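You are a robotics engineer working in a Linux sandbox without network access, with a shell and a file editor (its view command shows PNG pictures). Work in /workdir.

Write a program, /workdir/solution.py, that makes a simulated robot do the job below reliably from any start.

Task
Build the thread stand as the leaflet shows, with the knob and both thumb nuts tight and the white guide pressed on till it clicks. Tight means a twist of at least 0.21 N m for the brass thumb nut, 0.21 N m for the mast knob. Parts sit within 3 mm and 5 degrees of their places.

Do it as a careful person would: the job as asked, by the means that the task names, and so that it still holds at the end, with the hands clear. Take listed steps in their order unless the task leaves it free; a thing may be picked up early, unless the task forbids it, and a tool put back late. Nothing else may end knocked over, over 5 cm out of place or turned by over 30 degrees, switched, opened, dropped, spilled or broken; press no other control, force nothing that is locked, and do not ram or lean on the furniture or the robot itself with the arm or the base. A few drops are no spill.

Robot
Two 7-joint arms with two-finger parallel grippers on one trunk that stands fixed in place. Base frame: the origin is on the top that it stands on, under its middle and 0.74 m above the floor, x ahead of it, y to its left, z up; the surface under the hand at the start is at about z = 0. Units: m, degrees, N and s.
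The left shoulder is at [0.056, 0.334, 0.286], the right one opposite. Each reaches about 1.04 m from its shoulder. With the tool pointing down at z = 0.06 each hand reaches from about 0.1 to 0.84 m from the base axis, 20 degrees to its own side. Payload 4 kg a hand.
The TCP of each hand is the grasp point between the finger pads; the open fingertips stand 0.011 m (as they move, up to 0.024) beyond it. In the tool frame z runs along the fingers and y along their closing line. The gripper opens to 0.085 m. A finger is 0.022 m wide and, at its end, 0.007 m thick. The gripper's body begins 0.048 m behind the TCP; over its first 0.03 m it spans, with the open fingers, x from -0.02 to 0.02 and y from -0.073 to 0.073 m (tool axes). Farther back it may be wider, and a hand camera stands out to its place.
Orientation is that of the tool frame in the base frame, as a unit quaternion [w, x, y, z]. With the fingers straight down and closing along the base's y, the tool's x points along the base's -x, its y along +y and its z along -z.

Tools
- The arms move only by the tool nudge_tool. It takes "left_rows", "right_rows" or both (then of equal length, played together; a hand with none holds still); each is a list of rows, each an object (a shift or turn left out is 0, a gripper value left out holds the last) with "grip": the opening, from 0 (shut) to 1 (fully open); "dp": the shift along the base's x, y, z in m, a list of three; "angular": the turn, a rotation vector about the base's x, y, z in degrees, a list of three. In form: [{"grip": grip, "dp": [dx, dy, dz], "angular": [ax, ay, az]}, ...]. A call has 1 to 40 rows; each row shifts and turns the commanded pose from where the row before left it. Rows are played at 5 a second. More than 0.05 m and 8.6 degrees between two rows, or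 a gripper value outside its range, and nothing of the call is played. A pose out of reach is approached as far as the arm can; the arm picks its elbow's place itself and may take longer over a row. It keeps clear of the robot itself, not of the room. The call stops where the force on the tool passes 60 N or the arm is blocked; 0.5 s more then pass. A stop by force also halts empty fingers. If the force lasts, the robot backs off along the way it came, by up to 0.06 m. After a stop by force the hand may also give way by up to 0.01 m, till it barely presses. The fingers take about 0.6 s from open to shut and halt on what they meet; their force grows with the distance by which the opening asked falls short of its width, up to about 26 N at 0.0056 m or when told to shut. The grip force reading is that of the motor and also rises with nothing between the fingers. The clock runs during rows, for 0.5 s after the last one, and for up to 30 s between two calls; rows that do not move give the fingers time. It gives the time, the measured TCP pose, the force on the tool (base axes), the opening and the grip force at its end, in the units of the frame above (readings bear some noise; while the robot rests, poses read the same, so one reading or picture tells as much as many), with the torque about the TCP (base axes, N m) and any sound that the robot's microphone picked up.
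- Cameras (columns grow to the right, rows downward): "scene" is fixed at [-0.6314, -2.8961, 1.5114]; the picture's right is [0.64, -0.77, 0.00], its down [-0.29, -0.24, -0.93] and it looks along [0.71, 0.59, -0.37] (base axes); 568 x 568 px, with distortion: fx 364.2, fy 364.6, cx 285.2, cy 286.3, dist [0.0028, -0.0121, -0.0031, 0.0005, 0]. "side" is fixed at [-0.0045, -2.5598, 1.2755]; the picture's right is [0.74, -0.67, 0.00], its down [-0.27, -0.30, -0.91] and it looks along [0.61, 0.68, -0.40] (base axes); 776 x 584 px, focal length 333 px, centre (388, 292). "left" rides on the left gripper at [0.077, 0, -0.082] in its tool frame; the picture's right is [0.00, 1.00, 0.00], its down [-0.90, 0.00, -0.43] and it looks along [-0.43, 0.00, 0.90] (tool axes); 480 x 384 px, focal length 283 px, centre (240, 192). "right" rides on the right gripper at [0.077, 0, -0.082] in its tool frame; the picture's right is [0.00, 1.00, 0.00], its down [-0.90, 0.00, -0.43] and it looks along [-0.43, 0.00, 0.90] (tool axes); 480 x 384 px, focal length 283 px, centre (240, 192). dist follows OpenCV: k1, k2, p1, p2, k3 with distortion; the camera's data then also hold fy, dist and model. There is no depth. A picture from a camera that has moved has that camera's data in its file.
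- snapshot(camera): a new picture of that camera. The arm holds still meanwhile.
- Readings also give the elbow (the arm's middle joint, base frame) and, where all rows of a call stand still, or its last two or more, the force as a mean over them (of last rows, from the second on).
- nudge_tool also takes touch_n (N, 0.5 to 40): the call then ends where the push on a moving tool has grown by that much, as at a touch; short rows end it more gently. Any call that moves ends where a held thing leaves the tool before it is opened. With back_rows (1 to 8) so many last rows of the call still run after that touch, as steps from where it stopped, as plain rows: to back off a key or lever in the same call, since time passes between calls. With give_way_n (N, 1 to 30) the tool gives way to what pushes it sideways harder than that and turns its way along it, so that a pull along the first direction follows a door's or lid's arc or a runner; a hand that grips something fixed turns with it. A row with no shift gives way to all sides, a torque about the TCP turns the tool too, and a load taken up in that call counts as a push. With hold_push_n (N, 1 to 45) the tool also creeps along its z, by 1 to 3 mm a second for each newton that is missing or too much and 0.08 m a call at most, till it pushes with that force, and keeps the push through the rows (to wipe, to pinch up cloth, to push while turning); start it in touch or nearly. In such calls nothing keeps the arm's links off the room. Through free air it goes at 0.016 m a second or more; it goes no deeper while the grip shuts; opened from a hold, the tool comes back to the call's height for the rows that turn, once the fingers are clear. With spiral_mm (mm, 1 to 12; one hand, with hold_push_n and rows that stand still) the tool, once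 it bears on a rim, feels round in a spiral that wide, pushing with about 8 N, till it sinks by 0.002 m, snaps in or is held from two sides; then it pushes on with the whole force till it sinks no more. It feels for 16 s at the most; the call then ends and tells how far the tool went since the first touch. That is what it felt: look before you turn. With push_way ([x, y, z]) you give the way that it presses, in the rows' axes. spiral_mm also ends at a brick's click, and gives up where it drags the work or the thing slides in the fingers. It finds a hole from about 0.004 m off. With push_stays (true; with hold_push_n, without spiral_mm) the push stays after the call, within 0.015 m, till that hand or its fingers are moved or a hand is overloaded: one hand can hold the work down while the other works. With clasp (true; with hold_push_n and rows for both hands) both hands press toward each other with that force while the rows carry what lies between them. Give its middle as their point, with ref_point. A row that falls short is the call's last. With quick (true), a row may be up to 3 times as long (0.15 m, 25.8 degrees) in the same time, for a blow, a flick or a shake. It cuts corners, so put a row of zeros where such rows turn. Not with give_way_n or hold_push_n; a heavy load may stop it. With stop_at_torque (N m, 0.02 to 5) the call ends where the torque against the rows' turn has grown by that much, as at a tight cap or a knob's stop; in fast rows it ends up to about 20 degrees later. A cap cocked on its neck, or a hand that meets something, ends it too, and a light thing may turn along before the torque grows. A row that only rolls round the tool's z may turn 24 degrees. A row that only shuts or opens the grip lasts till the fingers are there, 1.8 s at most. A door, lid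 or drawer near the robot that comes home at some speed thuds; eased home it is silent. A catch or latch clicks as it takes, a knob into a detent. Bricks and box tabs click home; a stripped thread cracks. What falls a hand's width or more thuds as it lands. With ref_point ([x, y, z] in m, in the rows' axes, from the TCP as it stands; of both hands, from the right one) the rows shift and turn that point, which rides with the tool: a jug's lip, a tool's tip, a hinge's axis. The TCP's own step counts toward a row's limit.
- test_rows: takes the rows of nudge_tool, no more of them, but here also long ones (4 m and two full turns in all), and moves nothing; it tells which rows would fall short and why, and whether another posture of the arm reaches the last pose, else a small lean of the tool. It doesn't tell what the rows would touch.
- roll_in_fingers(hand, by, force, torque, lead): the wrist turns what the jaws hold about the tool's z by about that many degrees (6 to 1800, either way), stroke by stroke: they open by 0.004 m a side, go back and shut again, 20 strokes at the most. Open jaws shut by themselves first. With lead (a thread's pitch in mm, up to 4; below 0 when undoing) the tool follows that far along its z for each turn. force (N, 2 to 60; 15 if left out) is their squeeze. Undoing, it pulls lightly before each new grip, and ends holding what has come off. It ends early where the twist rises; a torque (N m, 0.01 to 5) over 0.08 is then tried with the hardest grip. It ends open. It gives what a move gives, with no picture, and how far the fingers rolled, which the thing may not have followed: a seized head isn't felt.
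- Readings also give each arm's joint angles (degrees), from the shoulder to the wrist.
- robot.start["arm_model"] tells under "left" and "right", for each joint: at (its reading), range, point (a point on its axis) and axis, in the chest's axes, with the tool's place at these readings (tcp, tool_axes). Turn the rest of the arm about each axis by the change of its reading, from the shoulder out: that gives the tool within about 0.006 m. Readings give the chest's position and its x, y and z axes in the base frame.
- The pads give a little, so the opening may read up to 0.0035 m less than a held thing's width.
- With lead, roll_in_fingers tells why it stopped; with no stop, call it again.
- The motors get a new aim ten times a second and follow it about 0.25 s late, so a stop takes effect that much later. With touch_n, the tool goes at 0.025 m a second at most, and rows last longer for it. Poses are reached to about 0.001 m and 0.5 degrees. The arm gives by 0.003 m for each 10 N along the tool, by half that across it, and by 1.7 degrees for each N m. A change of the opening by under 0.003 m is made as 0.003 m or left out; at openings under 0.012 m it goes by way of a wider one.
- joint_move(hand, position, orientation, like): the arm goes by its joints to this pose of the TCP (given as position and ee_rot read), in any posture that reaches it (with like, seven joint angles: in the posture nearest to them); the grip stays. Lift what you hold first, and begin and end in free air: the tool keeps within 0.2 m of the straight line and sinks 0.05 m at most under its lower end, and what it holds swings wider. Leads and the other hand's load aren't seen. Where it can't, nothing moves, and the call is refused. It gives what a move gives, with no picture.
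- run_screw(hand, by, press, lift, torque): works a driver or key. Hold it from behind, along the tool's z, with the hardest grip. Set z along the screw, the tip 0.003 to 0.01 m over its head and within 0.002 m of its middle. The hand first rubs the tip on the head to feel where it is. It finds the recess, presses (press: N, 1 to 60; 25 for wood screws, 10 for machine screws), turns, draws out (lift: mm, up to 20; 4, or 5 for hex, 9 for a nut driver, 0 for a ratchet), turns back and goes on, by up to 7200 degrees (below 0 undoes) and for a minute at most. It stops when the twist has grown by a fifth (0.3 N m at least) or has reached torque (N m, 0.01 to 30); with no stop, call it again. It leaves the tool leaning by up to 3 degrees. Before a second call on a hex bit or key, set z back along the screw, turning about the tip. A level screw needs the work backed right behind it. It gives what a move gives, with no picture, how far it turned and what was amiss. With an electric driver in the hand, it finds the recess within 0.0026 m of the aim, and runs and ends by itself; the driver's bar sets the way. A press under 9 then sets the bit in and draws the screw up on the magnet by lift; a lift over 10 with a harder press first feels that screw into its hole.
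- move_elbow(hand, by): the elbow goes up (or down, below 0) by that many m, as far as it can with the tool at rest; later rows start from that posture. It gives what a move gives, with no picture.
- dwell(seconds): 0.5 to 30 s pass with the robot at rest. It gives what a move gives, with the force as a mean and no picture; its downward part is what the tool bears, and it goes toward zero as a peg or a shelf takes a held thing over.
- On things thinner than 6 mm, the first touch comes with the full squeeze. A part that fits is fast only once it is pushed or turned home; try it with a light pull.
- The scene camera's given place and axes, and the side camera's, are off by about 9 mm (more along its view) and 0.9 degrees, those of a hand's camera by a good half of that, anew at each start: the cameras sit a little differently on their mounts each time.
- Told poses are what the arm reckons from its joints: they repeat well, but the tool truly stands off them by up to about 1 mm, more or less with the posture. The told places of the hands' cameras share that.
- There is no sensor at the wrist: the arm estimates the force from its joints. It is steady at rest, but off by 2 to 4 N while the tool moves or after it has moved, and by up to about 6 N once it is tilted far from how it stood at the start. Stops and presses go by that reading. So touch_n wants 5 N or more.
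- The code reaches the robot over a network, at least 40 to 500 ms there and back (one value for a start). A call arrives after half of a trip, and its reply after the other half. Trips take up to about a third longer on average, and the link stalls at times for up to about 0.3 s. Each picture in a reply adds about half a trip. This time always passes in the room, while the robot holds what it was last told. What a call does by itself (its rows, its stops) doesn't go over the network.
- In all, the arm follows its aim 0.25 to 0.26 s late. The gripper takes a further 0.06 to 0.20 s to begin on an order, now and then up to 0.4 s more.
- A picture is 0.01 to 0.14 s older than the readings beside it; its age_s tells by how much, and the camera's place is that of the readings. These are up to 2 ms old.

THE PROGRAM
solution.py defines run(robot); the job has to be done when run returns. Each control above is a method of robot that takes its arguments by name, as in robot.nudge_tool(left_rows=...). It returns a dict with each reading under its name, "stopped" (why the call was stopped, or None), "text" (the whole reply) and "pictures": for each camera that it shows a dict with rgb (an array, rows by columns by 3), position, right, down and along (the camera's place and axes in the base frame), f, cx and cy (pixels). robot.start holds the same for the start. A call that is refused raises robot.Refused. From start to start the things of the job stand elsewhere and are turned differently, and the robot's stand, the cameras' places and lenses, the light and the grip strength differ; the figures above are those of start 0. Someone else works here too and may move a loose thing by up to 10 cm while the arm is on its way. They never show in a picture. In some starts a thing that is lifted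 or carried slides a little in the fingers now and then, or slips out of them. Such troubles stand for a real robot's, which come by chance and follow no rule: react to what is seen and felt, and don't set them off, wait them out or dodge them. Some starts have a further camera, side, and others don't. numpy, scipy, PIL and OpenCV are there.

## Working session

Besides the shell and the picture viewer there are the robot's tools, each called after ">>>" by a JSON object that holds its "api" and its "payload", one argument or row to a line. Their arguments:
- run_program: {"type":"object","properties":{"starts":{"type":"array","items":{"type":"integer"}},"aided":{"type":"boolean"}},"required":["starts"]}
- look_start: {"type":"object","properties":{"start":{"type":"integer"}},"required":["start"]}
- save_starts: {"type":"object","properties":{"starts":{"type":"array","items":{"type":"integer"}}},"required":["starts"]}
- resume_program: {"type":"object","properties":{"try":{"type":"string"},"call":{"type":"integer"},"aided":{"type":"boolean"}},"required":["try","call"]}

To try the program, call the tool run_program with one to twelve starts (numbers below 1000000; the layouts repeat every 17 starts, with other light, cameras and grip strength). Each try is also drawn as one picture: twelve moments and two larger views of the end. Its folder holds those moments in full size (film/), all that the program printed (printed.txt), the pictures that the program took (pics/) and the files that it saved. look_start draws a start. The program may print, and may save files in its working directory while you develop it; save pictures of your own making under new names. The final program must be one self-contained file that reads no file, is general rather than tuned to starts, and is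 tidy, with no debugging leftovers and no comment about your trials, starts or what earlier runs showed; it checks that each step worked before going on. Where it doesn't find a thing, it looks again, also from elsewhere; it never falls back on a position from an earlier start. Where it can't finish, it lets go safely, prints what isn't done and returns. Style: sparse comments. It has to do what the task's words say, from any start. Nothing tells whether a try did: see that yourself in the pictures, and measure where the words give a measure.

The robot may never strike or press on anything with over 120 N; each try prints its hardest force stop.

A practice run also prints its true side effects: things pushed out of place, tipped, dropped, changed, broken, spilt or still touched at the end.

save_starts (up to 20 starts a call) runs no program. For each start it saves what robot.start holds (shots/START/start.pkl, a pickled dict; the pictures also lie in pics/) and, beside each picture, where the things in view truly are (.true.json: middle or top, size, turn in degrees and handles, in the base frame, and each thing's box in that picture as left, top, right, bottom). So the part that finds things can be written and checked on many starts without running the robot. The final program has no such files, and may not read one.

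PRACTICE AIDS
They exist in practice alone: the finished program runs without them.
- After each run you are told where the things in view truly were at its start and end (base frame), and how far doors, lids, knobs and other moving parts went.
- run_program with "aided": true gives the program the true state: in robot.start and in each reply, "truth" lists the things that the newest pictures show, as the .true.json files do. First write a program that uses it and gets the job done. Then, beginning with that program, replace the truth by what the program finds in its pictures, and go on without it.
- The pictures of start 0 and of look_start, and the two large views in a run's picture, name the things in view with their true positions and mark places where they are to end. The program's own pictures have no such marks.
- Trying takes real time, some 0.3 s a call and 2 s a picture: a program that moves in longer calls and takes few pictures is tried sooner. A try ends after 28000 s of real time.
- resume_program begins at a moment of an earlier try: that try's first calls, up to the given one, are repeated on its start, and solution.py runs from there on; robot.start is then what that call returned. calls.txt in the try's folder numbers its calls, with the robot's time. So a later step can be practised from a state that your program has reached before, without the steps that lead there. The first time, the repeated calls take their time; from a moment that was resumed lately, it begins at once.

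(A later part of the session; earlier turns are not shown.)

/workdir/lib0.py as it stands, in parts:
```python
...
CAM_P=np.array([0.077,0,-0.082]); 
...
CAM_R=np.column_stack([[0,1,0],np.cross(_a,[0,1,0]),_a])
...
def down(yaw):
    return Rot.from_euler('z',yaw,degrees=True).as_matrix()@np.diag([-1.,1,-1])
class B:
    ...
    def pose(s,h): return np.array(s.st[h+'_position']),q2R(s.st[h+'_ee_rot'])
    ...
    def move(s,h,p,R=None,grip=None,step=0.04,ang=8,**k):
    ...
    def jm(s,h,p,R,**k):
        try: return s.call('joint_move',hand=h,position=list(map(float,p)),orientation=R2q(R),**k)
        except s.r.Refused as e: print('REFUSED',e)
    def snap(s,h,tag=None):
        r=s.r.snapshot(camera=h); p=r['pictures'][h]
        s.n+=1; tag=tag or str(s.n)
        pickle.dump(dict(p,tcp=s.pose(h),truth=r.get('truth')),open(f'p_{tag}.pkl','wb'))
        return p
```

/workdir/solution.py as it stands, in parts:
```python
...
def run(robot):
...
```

View /workdir/v.png

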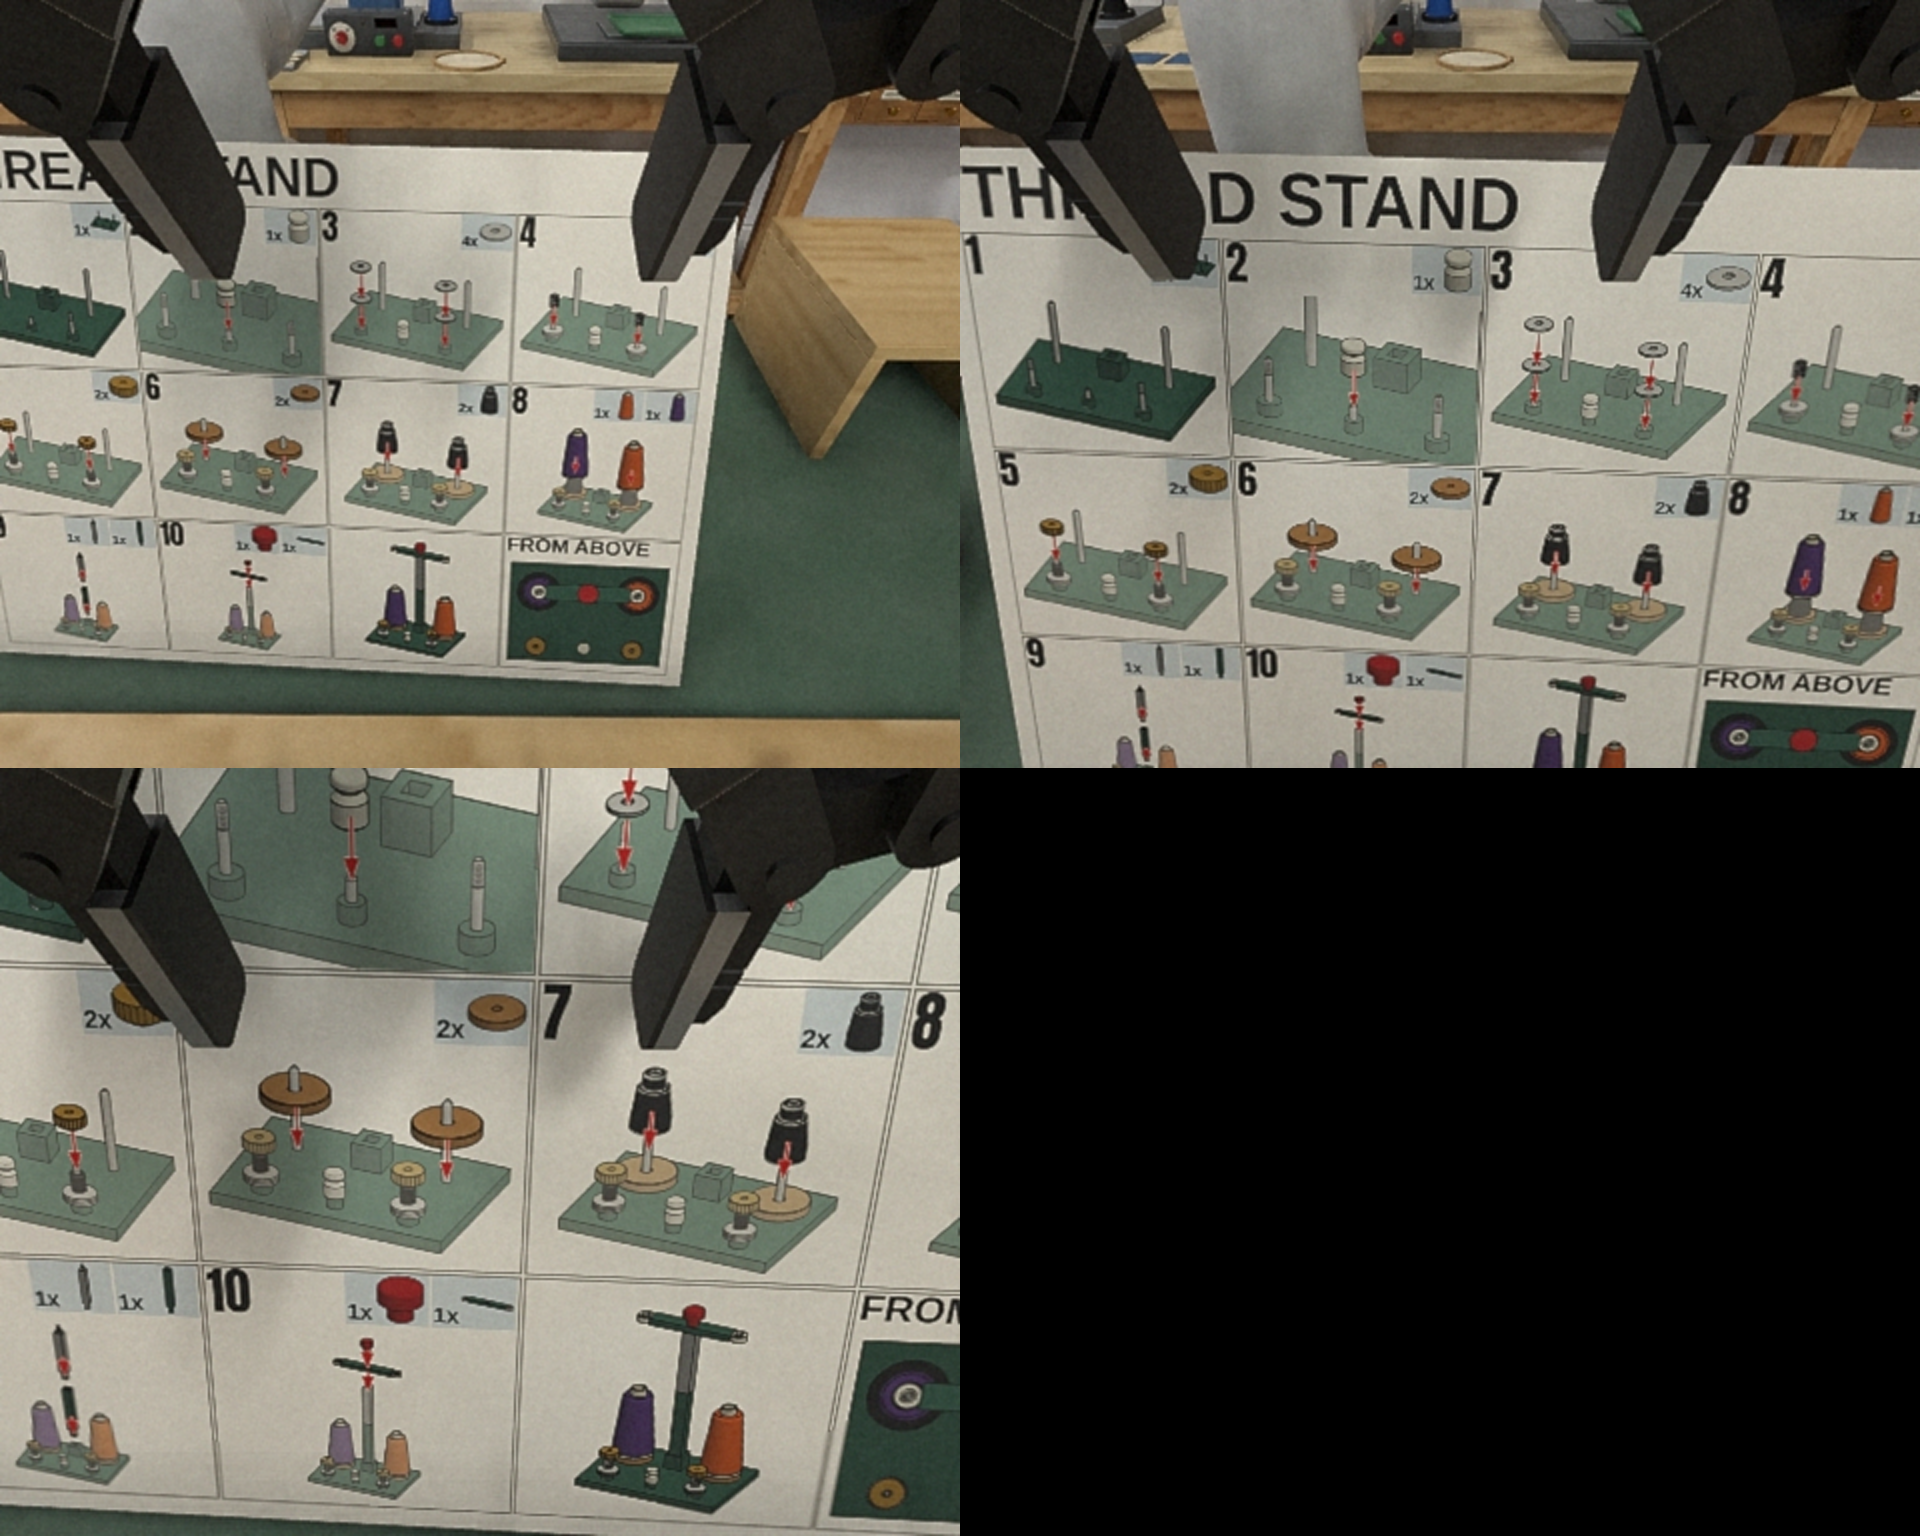

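```bash
cd /workdir
cat > kin.py <<'E'
import numpy as np,pickle
from scipy.spatial.transform import Rotation as Rot
def rot(a,t):
    K=np.array([[0,-a[2],a[1]],[a[2],0,-a[0]],[-a[1],a[0],0]])
    return np.eye(3)+np.sin(t)*K+(1-np.cos(t))*K@K
class Arm:
    def __init__(s,m,chest):
        s.at=np.array(m['at']); s.rng=np.array(m['range']); s.pt=np.array(m['point'])+chest; s.ax=np.array(m['axis']); s.ax/=np.linalg.norm(s.ax,axis=1)[:,None]
        s.tcp=np.array(m['tcp'])+chest; s.R=np.array(m['tool_axes']).T
    def fk(s,q):
        R=np.eye(3); t=np.zeros(3); P=[];A=[]
        for i in range(7):
            P.append(R@s.pt[i]+t); A.append(R@s.ax[i])
            Ri=rot(s.ax[i],np.radians(q[i]-s.at[i]))
            t=t+R@(s.pt[i]-Ri@s.pt[i]); R=R@Ri
        return R@s.tcp+t,R@s.R,np.array(P),np.array(A)
if __name__=='__main__':
    np.set_printoptions(precision=4,suppress=True)
    d=pickle.load(open('shots/0/start.pkl','rb'))
    for h in('left','right'):
        a=Arm(d['arm_model'][h],np.array(d['chest position']))
        p,R,P,A=a.fk(np.zeros(7)); print(h,p,R,P,A,sep='\n')
    print(Arm(d['arm_model']['right'],np.array(d['chest position'])).fk([55.2, 39.8, 1.9, 76.6, -25.4, 62.7, -87.0])[:2])
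E
python3 kin.py; python3 -c "
import pickle
for s in [0,1,2,3,5,6,8,9,10,11,12,13,15,16]:
    d=pickle.load(open(f'shots/{s}/start.pkl','rb')); print(s,d['left_joint angles'],d['right_joint angles'])"
```

```text
left
[0.06   0.3286 1.3305]
[[-1.      0.0001  0.0001]
 [-0.0001 -1.     -0.0001]
 [ 0.0001 -0.0001  1.    ]]
[[0.0599 0.3299 0.1576]
 [0.0599 0.3353 0.2859]
 [0.0599 0.3416 0.4963]
 [0.0599 0.3352 0.7067]
 [0.06   0.3289 0.9151]
 [0.06   0.3287 1.021 ]
 [0.06   0.3285 1.1884]]
[[ 0.      0.     -1.    ]
 [-0.0001  1.      0.    ]
 [ 0.0001 -0.0001  1.    ]
 [-0.      1.      0.    ]
 [ 0.0001 -0.      1.    ]
 [-0.0002  1.     -0.    ]
 [ 0.0001 -0.0001  1.    ]]
right
[ 0.0598 -0.3287  1.3306]
[[-1.     -0.0001  0.    ]
 [ 0.0001 -1.      0.0001]
 [ 0.      0.0001  1.    ]]
[[ 0.0599 -0.3301  0.1576]
 [ 0.0598 -0.3355  0.2859]
 [ 0.0598 -0.3418  0.4963]
 [ 0.0598 -0.3355  0.7067]
 [ 0.0598 -0.3291  0.9151]
 [ 0.0598 -0.3289  1.0211]
 [ 0.0598 -0.3287  1.1885]]
[[ 0.      0.      1.    ]
 [ 0.      1.      0.    ]
 [ 0.      0.0001 -1.    ]
 [ 0.0001  1.     -0.    ]
 [ 0.     -0.     -1.    ]
 [ 0.0002  1.     -0.    ]
 [-0.     -0.0001 -1.    ]]
(array([0.3014, 0.1971, 0.1813]), array([[ 0.6599, -0.7052, -0.2594],
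       [-0.6565, -0.709 ,  0.2574],
       [-0.3654,  0.0005, -0.9308]]))
0 [-40.9, 37.2, -89.2, 81.7, 37.4, 96.0, 136.5] [22.4, 28.1, -20.4, 80.9, 9.9, 72.7, 136.5]
1 [-50.6, 34.9, -85.1, 96.2, 35.2, 82.1, 141.0] [40.3, 18.4, -5.2, 82.9, 1.7, 78.8, 134.4]
2 [21.7, 17.4, 40.1, 97.7, -11.8, 69.3, -158.8] [41.5, 19.2, -3.7, 86.1, 1.3, 74.8, 134.7]
3 [-64.6, 4.5, -12.6, 94.1, 1.0, 81.5, -128.1] [-0.8, 22.7, -40.0, 90.0, 15.1, 72.8, 138.5]
5 [-32.1, 27.7, -80.7, 89.6, 27.5, 86.0, 130.3] [44.7, 36.1, 75.3, 94.2, -35.5, 78.0, -143.9]
6 [-46.8, 36.7, -87.6, 91.0, 36.7, 87.6, 138.1] [32.2, 15.0, -10.9, 88.9, 2.9, 76.3, 136.5]
8 [16.9, 17.7, 43.5, 79.7, -12.1, 87.3, -154.3] [39.4, 17.2, -5.2, 80.5, 1.5, 82.5, 135.3]
9 [20.5, 25.7, 57.4, 93.9, -22.4, 72.9, -139.0] [-38.9, 32.7, -61.7, 89.4, 29.4, 75.6, 153.6]
10 [-43.0, 32.1, -78.6, 90.2, 31.6, 83.8, 142.6] [-2.7, 19.4, -36.4, 94.7, 12.1, 69.8, 143.7]
11 [40.4, 32.4, 73.8, 89.7, -31.2, 81.6, -144.3] [0.1, 22.2, -39.3, 87.9, 14.4, 75.0, 139.0]
12 [15.2, 13.3, 50.3, 98.6, -10.7, 73.0, -142.5] [41.5, 31.6, 66.5, 94.0, -30.0, 74.4, -149.6]
13 [21.5, 13.4, 54.9, 94.7, -11.1, 77.7, -144.9] [-33.8, 29.4, -50.7, 91.2, 23.7, 70.7, 158.8]
15 [126.6, -29.4, 83.1, 103.1, 29.6, 81.9, 130.9] [9.2, 22.4, -30.5, 82.5, 11.5, 78.2, 139.7]
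16 [14.0, 16.6, 31.4, 96.8, -9.2, 69.1, -160.4] [42.3, 30.7, 68.5, 91.5, -29.1, 77.9, -150.2]
```

```bash
cd /workdir; cat >> lib0.py <<'E'
def rot(a,t):
    K=np.array([[0,-a[2],a[1]],[a[2],0,-a[0]],[-a[1],a[0],0]])
    return np.eye(3)+np.sin(t)*K+(1-np.cos(t))*K@K
SH={'left':np.array([0.06,0.33,0.286]),'right':np.array([0.06,-0.33,0.286])}
def az(h,p): return np.degrees(np.arctan2(p[1]-SH[h][1],p[0]-SH[h][0]))
def like(h,p,R):
    z=R[:,2]; w=np.array(p)-0.3095*z-SH[h]
    a=np.arctan2(w[1],w[0]); r=np.hypot(w[0],w[1]); d=min(np.linalg.norm(w),0.7345); L1,L2=0.4208,0.3143
    q4=np.pi-np.arccos((L1**2+L2**2-d*d)/(2*L1*L2)); q2=np.arctan2(r,w[2])-np.arccos((L1**2+d*d-L2**2)/(2*L1*d))
    F=rot([0,0,1],a)@rot([0,1,0],q2+q4)
    M=F.T@R@np.diag([-1,-1,1])
    q5,q6,q7=Rot.from_matrix(M).as_euler('ZYZ')
    s=1 if h=='left' else -1
    return np.degrees([-s*a,q2,0,q4,s*q5,q6,s*q7]).tolist()
def go(b,h,p,R):
    q=like(h,p,R); r=b.jm(h,p,R,like=q)
    print(h,np.round(p,3),np.round(q),r and (r['t'],r[h+'_joint angles']))
    return r
def view(b,h,target,yaw,dist,tilt=0,lean=0,tag=None):
    R=down(yaw)@rot([0,1,0],np.radians(tilt))
    a=R@rot([0,1,0],np.radians(lean))@CAM_R[:,2]
    p=np.array(target)-dist*a-R@CAM_P
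    if go(b,h,p,R): b.snap(h,tag)
E
cat lib0.py > solution.py; cat >> solution.py <<'E'
def run(robot):
    b=B(robot)
    c=np.array([0.509,0.127,0.03]); v=np.array([-0.7071,0.7071,0]); u=np.array([0.7071,0.7071,0])
    b.move('right',b.pose('right')[0]+[0,0,.06])
    go(b,'left',[0.40,0.58,0.38],down(36))
    for yaw in (45,135,225,290,-20):
        view(b,'right',c,yaw,0.27,tag=f'r_base_{yaw}')
    for yaw in (45,135,225):
        view(b,'right',c-0.04*v,yaw,0.2,tag=f'r_near_{yaw}')
    for yaw,t in ((225,25),(225,-20)):
        view(b,'right',c,yaw,0.27,tilt=t,tag=f'r_tilt_{yaw}_{t}')
    for yaw in (45,135,225):
        view(b,'right',[0.358,0.01,0.018],yaw,0.15,tag=f'r_china_{yaw}')
    for yaw in (45,135,225):
        view(b,'right',[0.378,-0.049,0.021],yaw,0.15,tag=f'r_disc_{yaw}')
    b.move('right',b.pose('right')[0]+[0,0,.14])
    for yaw in (45,135,225):
        view(b,'right',[0.343,-0.194,0.1],yaw,0.2,tag=f'r_mast_{yaw}')
    for yaw in (135,225):
        view(b,'right',[0.2,-0.14,0.05],yaw,0.25,tag=f'r_cone_{yaw}')
    b.move('right',b.pose('right')[0]+[0,0,.1])
    go(b,'right',[0.35,-0.35,0.33],down(90))
    go(b,'left',[0.55,0.25,0.33],down(90))
    for yaw in (0,90,180,225):
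        view(b,'left',c,yaw,0.3,tag=f'l_base_{yaw}')
    for yaw in (45,135):
        view(b,'left',[0.595,0.041,0.022],yaw,0.2,tag=f'l_arm_{yaw}')
    for yaw in (0,90):
        view(b,'left',[0.6,0.28,0.022],yaw,0.17,tag=f'l_knob_{yaw}')
    b.move('left',b.pose('left')[0]+[0,0,.12])
    for yaw in (0,40):
        view(b,'left',[0.83,0.293,0.12],yaw,0.2,tilt=15,tag=f'l_mast_{yaw}')
E
```

```text
(no output)
```

>>> {"api": "run_program", "payload": {
  "starts": [0],
  "aided": true
}}

```text
start 0: the program ran to its end; ended at 226 s after 66 calls; force stops 0; side effects: none; picture: runs/003_start0/film.png
truly, at the start (base frame, m): cone holder middle [0.194, -0.181, 0.027], turned -156.0 degrees; cork pad middle [0.433, -0.107, 0.014], turned 45.0 degrees; tension disc middle [0.422, -0.005, 0.021], turned 45.0 degrees; tension disc middle [0.378, -0.049, 0.021], turned 45.0 degrees; purple yarn cone middle [0.228, -0.095, 0.065], turned -38.0 degrees; tension spring middle [0.337, -0.09, 0.028], turned 45.0 degrees; cork pad middle [0.809, 0.401, 0.013], turned 61.0 degrees; tension disc middle [0.641, 0.214, 0.021], turned 45.0 degrees; cone holder middle [0.725, 0.427, 0.036], turned -26.0 degrees; tension disc middle [0.685, 0.258, 0.021], turned 45.0 degrees; tension spring middle [0.726, 0.299, 0.028], turned 45.0 degrees; green mast middle [0.343, -0.194, 0.075], turned 45.0 degrees; orange yarn cone middle [0.706, 0.033, 0.056], turned -78.0 degrees; silver mast middle [0.831, 0.293, 0.079], turned 45.0 degrees; guide arm middle [0.595, 0.041, 0.022], turned 45.0 degrees; china guide middle [0.358, 0.01, 0.018], turned 122.0 degrees
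truly, at the end (base frame, m): cone holder middle [0.194, -0.181, 0.027], turned -156.0 degrees; cork pad middle [0.433, -0.107, 0.014], turned 45.0 degrees; tension disc middle [0.422, -0.005, 0.021], turned 45.0 degrees; tension disc middle [0.378, -0.049, 0.021], turned 45.0 degrees; purple yarn cone middle [0.228, -0.095, 0.065], turned -38.0 degrees; cork pad middle [0.809, 0.401, 0.013], turned 61.0 degrees; tension disc middle [0.641, 0.214, 0.021], turned 45.0 degrees; tension disc middle [0.685, 0.258, 0.021], turned 45.0 degrees; tension spring middle [0.726, 0.299, 0.028], turned 45.0 degrees; green mast middle [0.343, -0.194, 0.075], turned 45.0 degrees; orange yarn cone middle [0.706, 0.033, 0.056], turned -78.0 degrees; silver mast middle [0.831, 0.293, 0.079], turned 45.0 degrees; guide arm middle [0.595, 0.041, 0.022], turned 45.0 degrees; china guide middle [0.358, 0.01, 0.018], turned 122.0 degrees; mast knob middle [0.585, 0.304, 0.021], turned -117.0 degrees; brass thumb nut middle [0.324, -0.137, 0.016], turned -147.0 degrees
truly, parts that move: brown carton back bottom flap turns from 90 (shut) to 0 (open) degrees: 0 at the start, 0 to 0 on the way, 0 at the end
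0.071] [ 50.  37.   0. 103.  -0.  40. -95.] (99.5, [50.9, 36.8, 1.1, 103.4, -0.8, 39.8, -94.4])
right [0.349 0.001 0.071] [ 49.  36.   0. 106.  -0.  38.  -4.] (105.0, [47.9, 35.7, -1.4, 106.0, 1.7, 38.3, -5.4])
right [ 0.387 -0.04   0.074] [  42.   35.    0.  107.   -0.   38. -177.] (114.1, [48.3, 35.1, 10.0, 107.1, -9.2, 38.5, -167.8])
right [ 0.369 -0.04   0.074] [ 43.  34.   0. 109.   0.  37. -88.] (119.1, [42.5, 33.9, -0.5, 108.9, 0.5, 37.3, -88.3])
right [ 0.369 -0.058  0.074] [ 41.  33.   0. 111.   0.  36.   4.] (124.6, [40.6, 33.0, -0.9, 111.4, 1.1, 35.6, 2.8])
right [ 0.336 -0.201  0.198] [  25.    8.    0.  120.   -0.   52. -160.] (135.2, [26.7, 7.8, 2.3, 120.5, -0.6, 51.6, -158.8])
right [ 0.35  -0.201  0.198] [ 24.   9.   0. 118.  -0.  52. -69.] (140.8, [23.4, 9.3, -0.5, 118.5, 0.0, 52.1, -68.9])
right [ 0.35  -0.187  0.198] [ 26.  10.   0. 118.   0.  52.  19.] (146.1, [24.0, 10.2, -2.6, 117.5, 0.9, 52.4, 18.0])
right [ 0.222 -0.162  0.194] [ 46.  -1.   0. 131.  -0.  50. -91.] (152.6, [39.9, -0.7, -6.1, 131.0, 0.2, 49.6, -90.8])
right [ 0.222 -0.118  0.194] [ 53.   4.   0. 127.   0.  50.  -8.] (157.7, [50.5, 3.7, -1.8, 126.4, 0.0, 50.0, -7.5])
right [ 0.35 -0.35  0.33] [ -4.  -2.   0. 105.   0.  78. -86.] (163.8, [8.4, -2.7, 12.1, 104.9, 0.5, 77.7, -86.6])
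left [0.55 0.25 0.33] [ 9. 26.  0. 69. -0. 85. 81.] (177.4, [8.7, 25.9, -1.0, 68.6, 0.6, 85.5, 80.1])
left [0.457 0.127 0.219] [ 27.  23.   0.  94.   0.  63. 153.] (181.8, [25.3, 23.3, -2.5, 94.1, 1.3, 62.5, 151.9])
left [0.509 0.075 0.219] [30. 32.  0. 79.  0. 69. 60.] (187.3, [29.0, 32.0, -0.6, 79.3, 0.1, 68.5, 60.3])
left [0.561 0.127 0.219] [ 22.  35.   0.  73.   0.  71. -22.] (192.4, [22.1, 35.2, 0.3, 73.6, -0.2, 71.1, -21.6])
left [0.546 0.164 0.219] [ 19.  32.   0.  80.   0.  68. -64.] (195.4, [19.4, 31.7, 1.1, 79.8, -0.6, 68.4, -63.3])
left [0.588 0.034 0.12 ] [ 29.  49.   0.  65.   0.  66. 106.] (204.8, [29.4, 49.4, 0.7, 65.0, -0.4, 65.8, 106.0])
left [0.602 0.034 0.12 ] [29. 51.  0. 62. -0. 67. 16.] (210.3, [29.1, 51.0, 1.6, 61.6, -1.5, 67.5, 17.7])
left [0.604 0.28  0.093] [  5.  44.   0.  82.   0.  54. 175.] (219.1, [3.2, 44.1, -3.2, 82.3, 2.6, 53.5, 172.7])
left [0.6   0.284 0.093] [ 5. 44.  0. 83.  0. 53. 85.] (224.5, [4.3, 43.6, -0.7, 83.0, 0.7, 53.5, 84.8])
REFUSED it found no way there; nothing moved
left [0.847 0.293 0.217] [  2.  73.   0.   5.  -1. 117. 177.] None
REFUSED it found no way there; nothing moved
left [0.843 0.304 0.217] [ -2.  73.   0.   5. -10. 114. 138.] None
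```

```bash
cd /workdir; cat > show.py <<'E'
import sys,pickle,cv2,numpy as np,glob
def load(f):
    if f.endswith('.pkl'): return pickle.load(open(f,'rb'))['rgb'][:,:,::-1].copy()
    return cv2.imread(f)
def mont(ims,cols,out='v.png'):
    h=max(i.shape[0] for i in ims); w=max(i.shape[1] for i in ims)
    ims=[np.pad(i,((0,h-i.shape[0]),(0,w-i.shape[1]),(0,0))) for i in ims]
    while len(ims)%cols: ims.append(ims[0]*0)
    cv2.imwrite(out,np.vstack([np.hstack(ims[i:i+cols]) for i in range(0,len(ims),cols)]))
if __name__=='__main__':
    cols=int(sys.argv[1]); sc=float(sys.argv[2]); ims=[]
    for f in sys.argv[3:]:
        im=cv2.resize(load(f),None,fx=sc,fy=sc,interpolation=cv2.INTER_CUBIC if sc>1 else cv2.INTER_AREA); cv2.putText(im,f.split('/')[-1][:-4],(3,14),0,.5,(0,255,255),1); ims.append(im)
    mont(ims,cols)
E
R=runs/003_start0; python3 show.py 2 2 $R/p_r_base_225.pkl $R/p_r_near_135.pkl $R/p_r_tilt_225_25.pkl $R/p_r_tilt_225_-20.pkl
```

```text
Traceback (most recent call last):
  File "/workdir/show.py", line 13, in <module>
    im=cv2.resize(load(f),None,fx=sc,fy=sc,interpolation=cv2.INTER_CUBIC if sc>1 else cv2.INTER_AREA); cv2.putText(im,f.split('/')[-1][:-4],(3,14),0,.5,(0,255,255),1); ims.append(im)
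                  ~~~~^^^
  File "/workdir/show.py", line 3, in load
    if f.endswith('.pkl'): return pickle.load(open(f,'rb'))['rgb'][:,:,::-1].copy()
                                              ~~~~^^^^^^^^
FileNotFoundError: [Errno 2] No such file or directory: 'runs/003_start0/p_r_tilt_225_-20.pkl'
```

View /workdir/v.png

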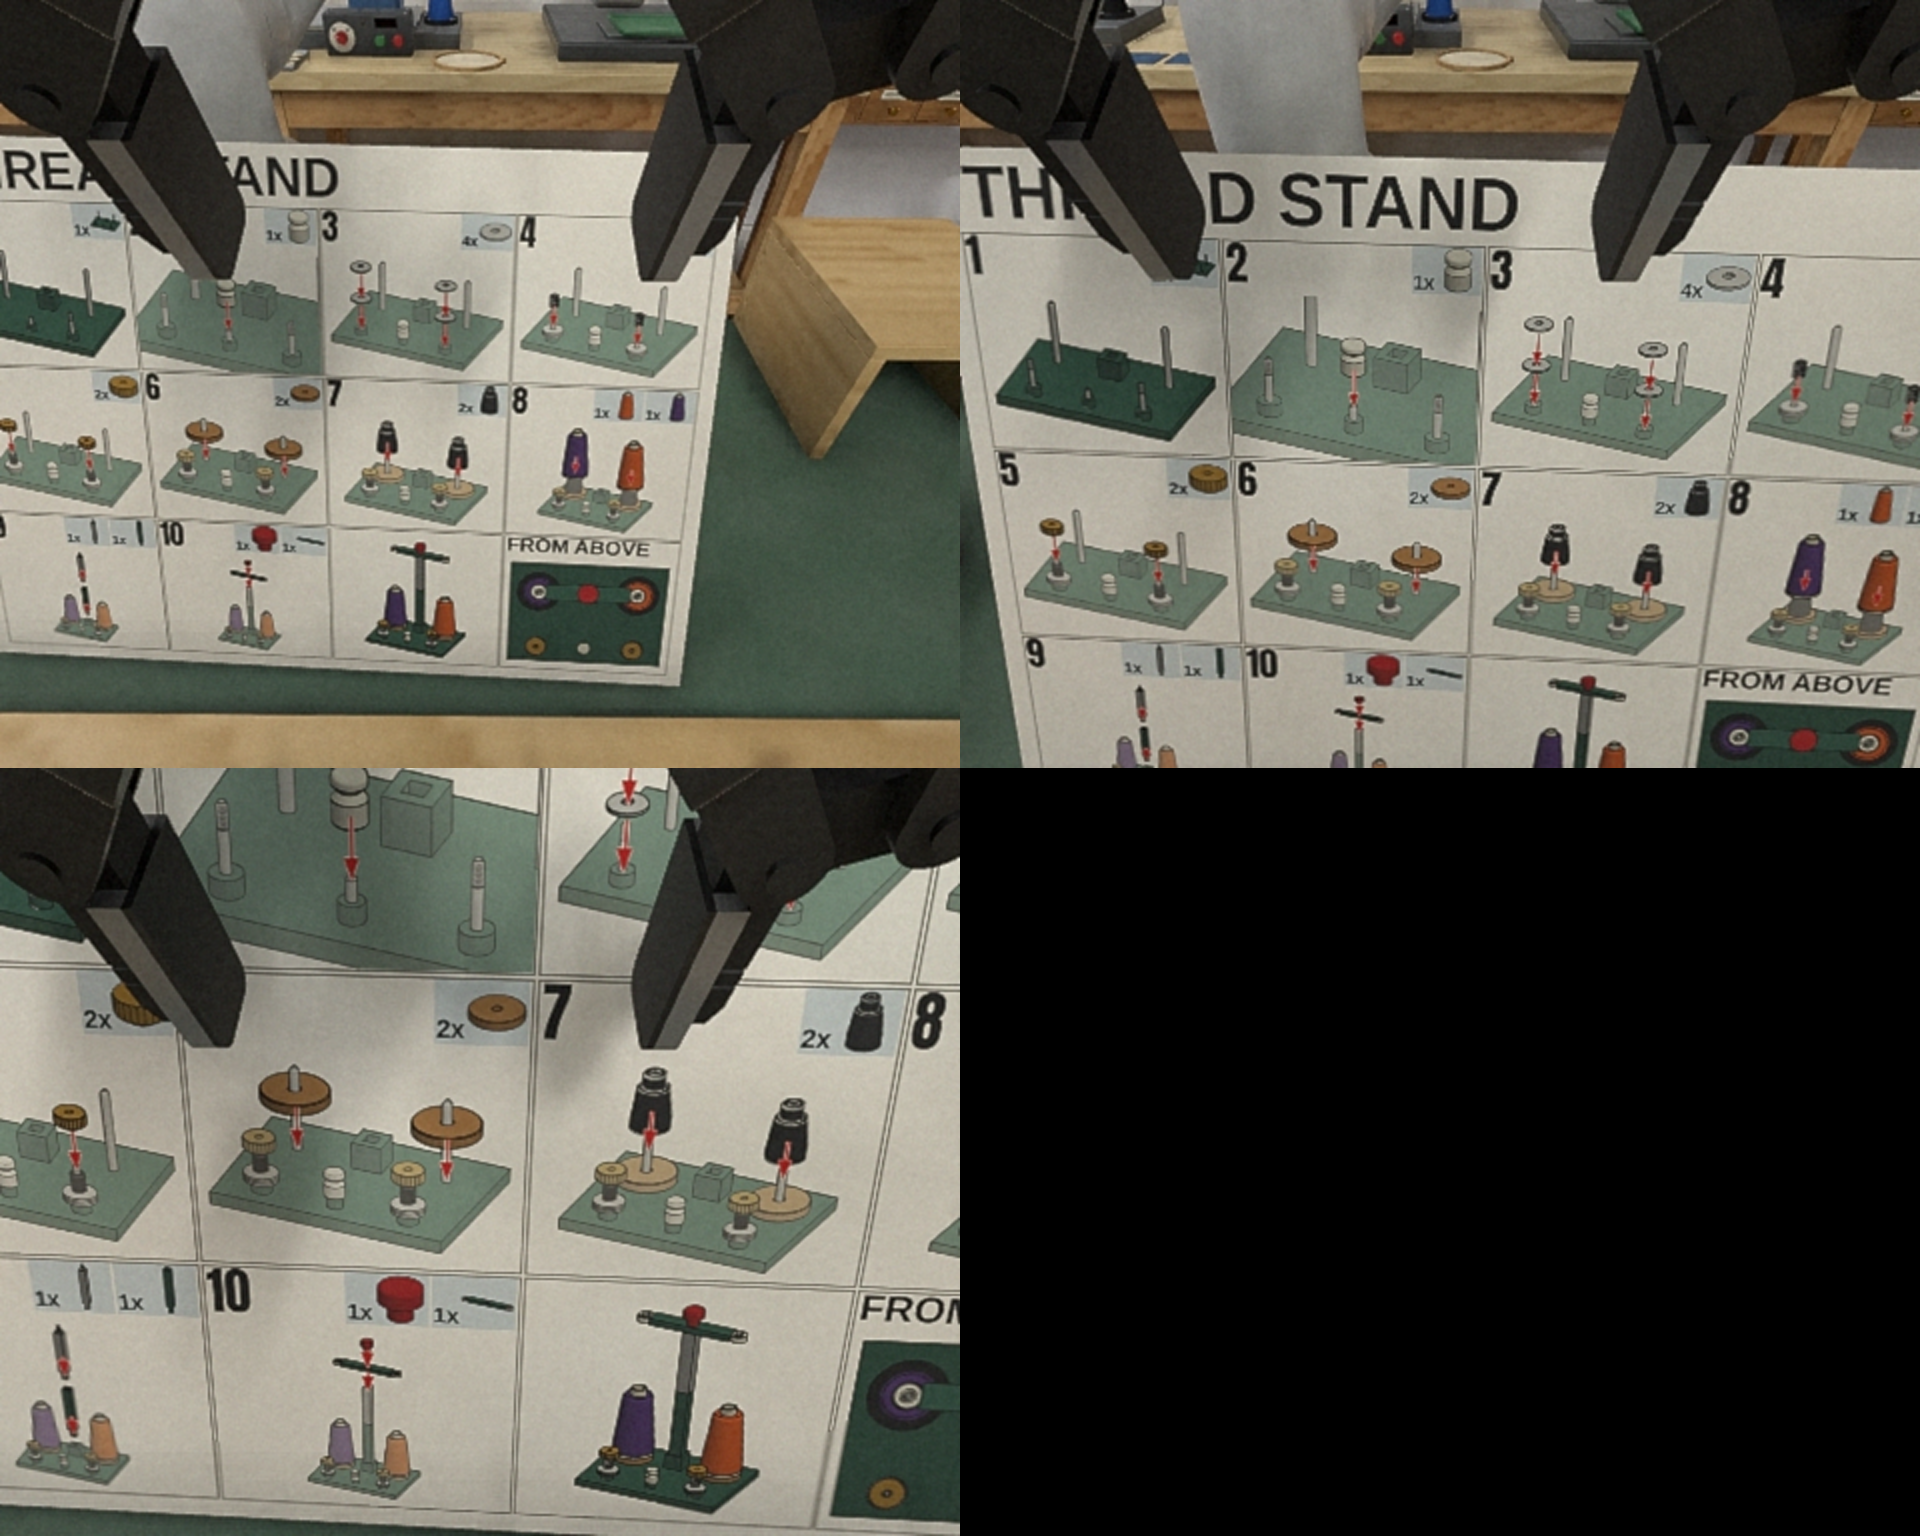

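```bash
cd /workdir; R=runs/003_start0; ls $R | tr '\n' ' '; python3 show.py 2 1.7 $R/p_r_base_225.pkl $R/p_r_near_135.pkl $R/p_r_tilt_225_25.pkl $R/p_r_near_225.pkl
```

```text
calls.txt film film.png p_l_arm_135.pkl p_l_arm_45.pkl p_l_base_0.pkl p_l_base_180.pkl p_l_base_225.pkl p_l_base_90.pkl p_l_knob_0.pkl p_l_knob_90.pkl p_r_base_-20.pkl p_r_base_135.pkl p_r_base_225.pkl p_r_base_290.pkl p_r_base_45.pkl p_r_china_135.pkl p_r_china_225.pkl p_r_china_45.pkl p_r_cone_135.pkl p_r_cone_225.pkl p_r_disc_135.pkl p_r_disc_225.pkl p_r_disc_45.pkl p_r_mast_135.pkl p_r_mast_225.pkl p_r_mast_45.pkl p_r_near_135.pkl p_r_near_225.pkl p_r_near_45.pkl p_r_tilt_225_25.pkl pics printed.txt solution.py 
```

View /workdir/v.png

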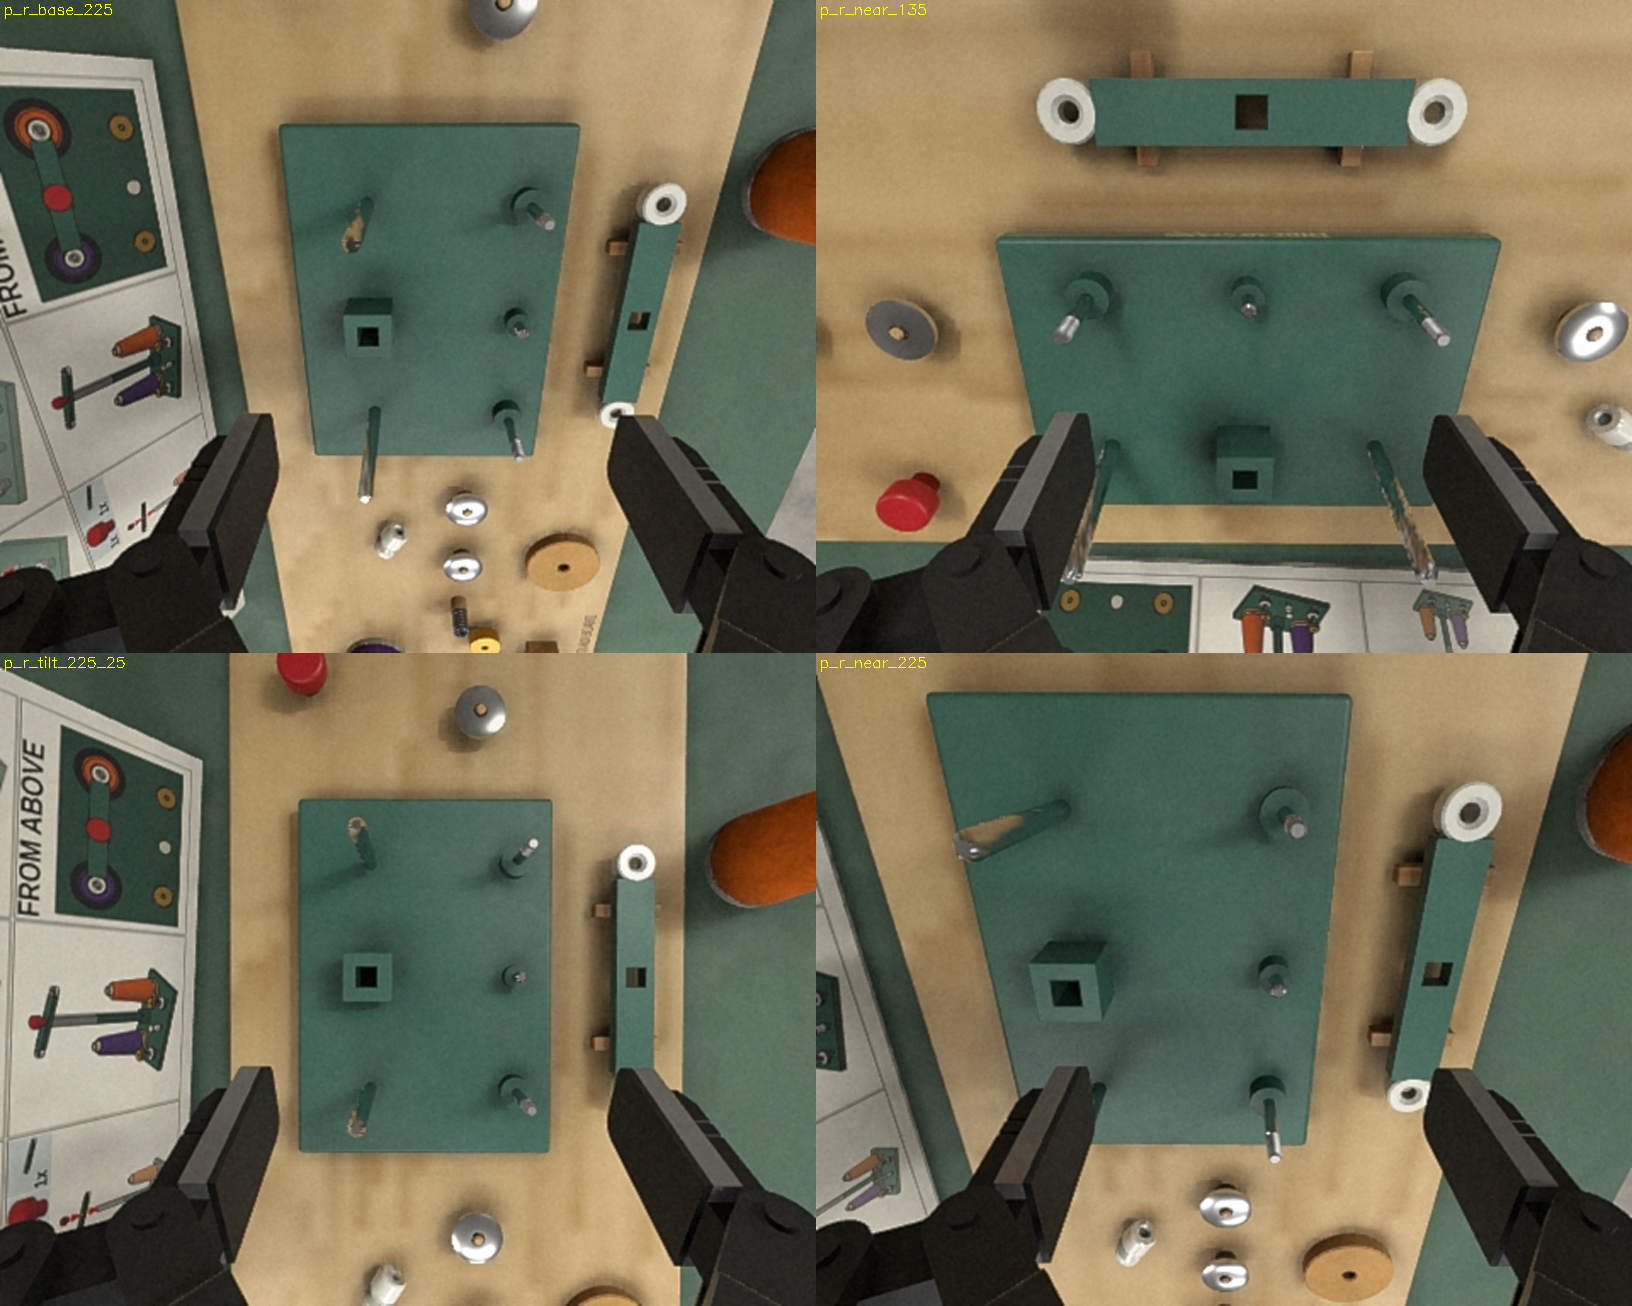

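```bash
cd /workdir; R=runs/003_start0; python3 show.py 3 1.3 $R/p_r_china_{45,135,225}.pkl $R/p_r_disc_225.pkl $R/p_r_mast_{135,225}.pkl $R/p_r_cone_{135,225}.pkl $R/p_l_knob_0.pkl
```

```text
(no output)
```

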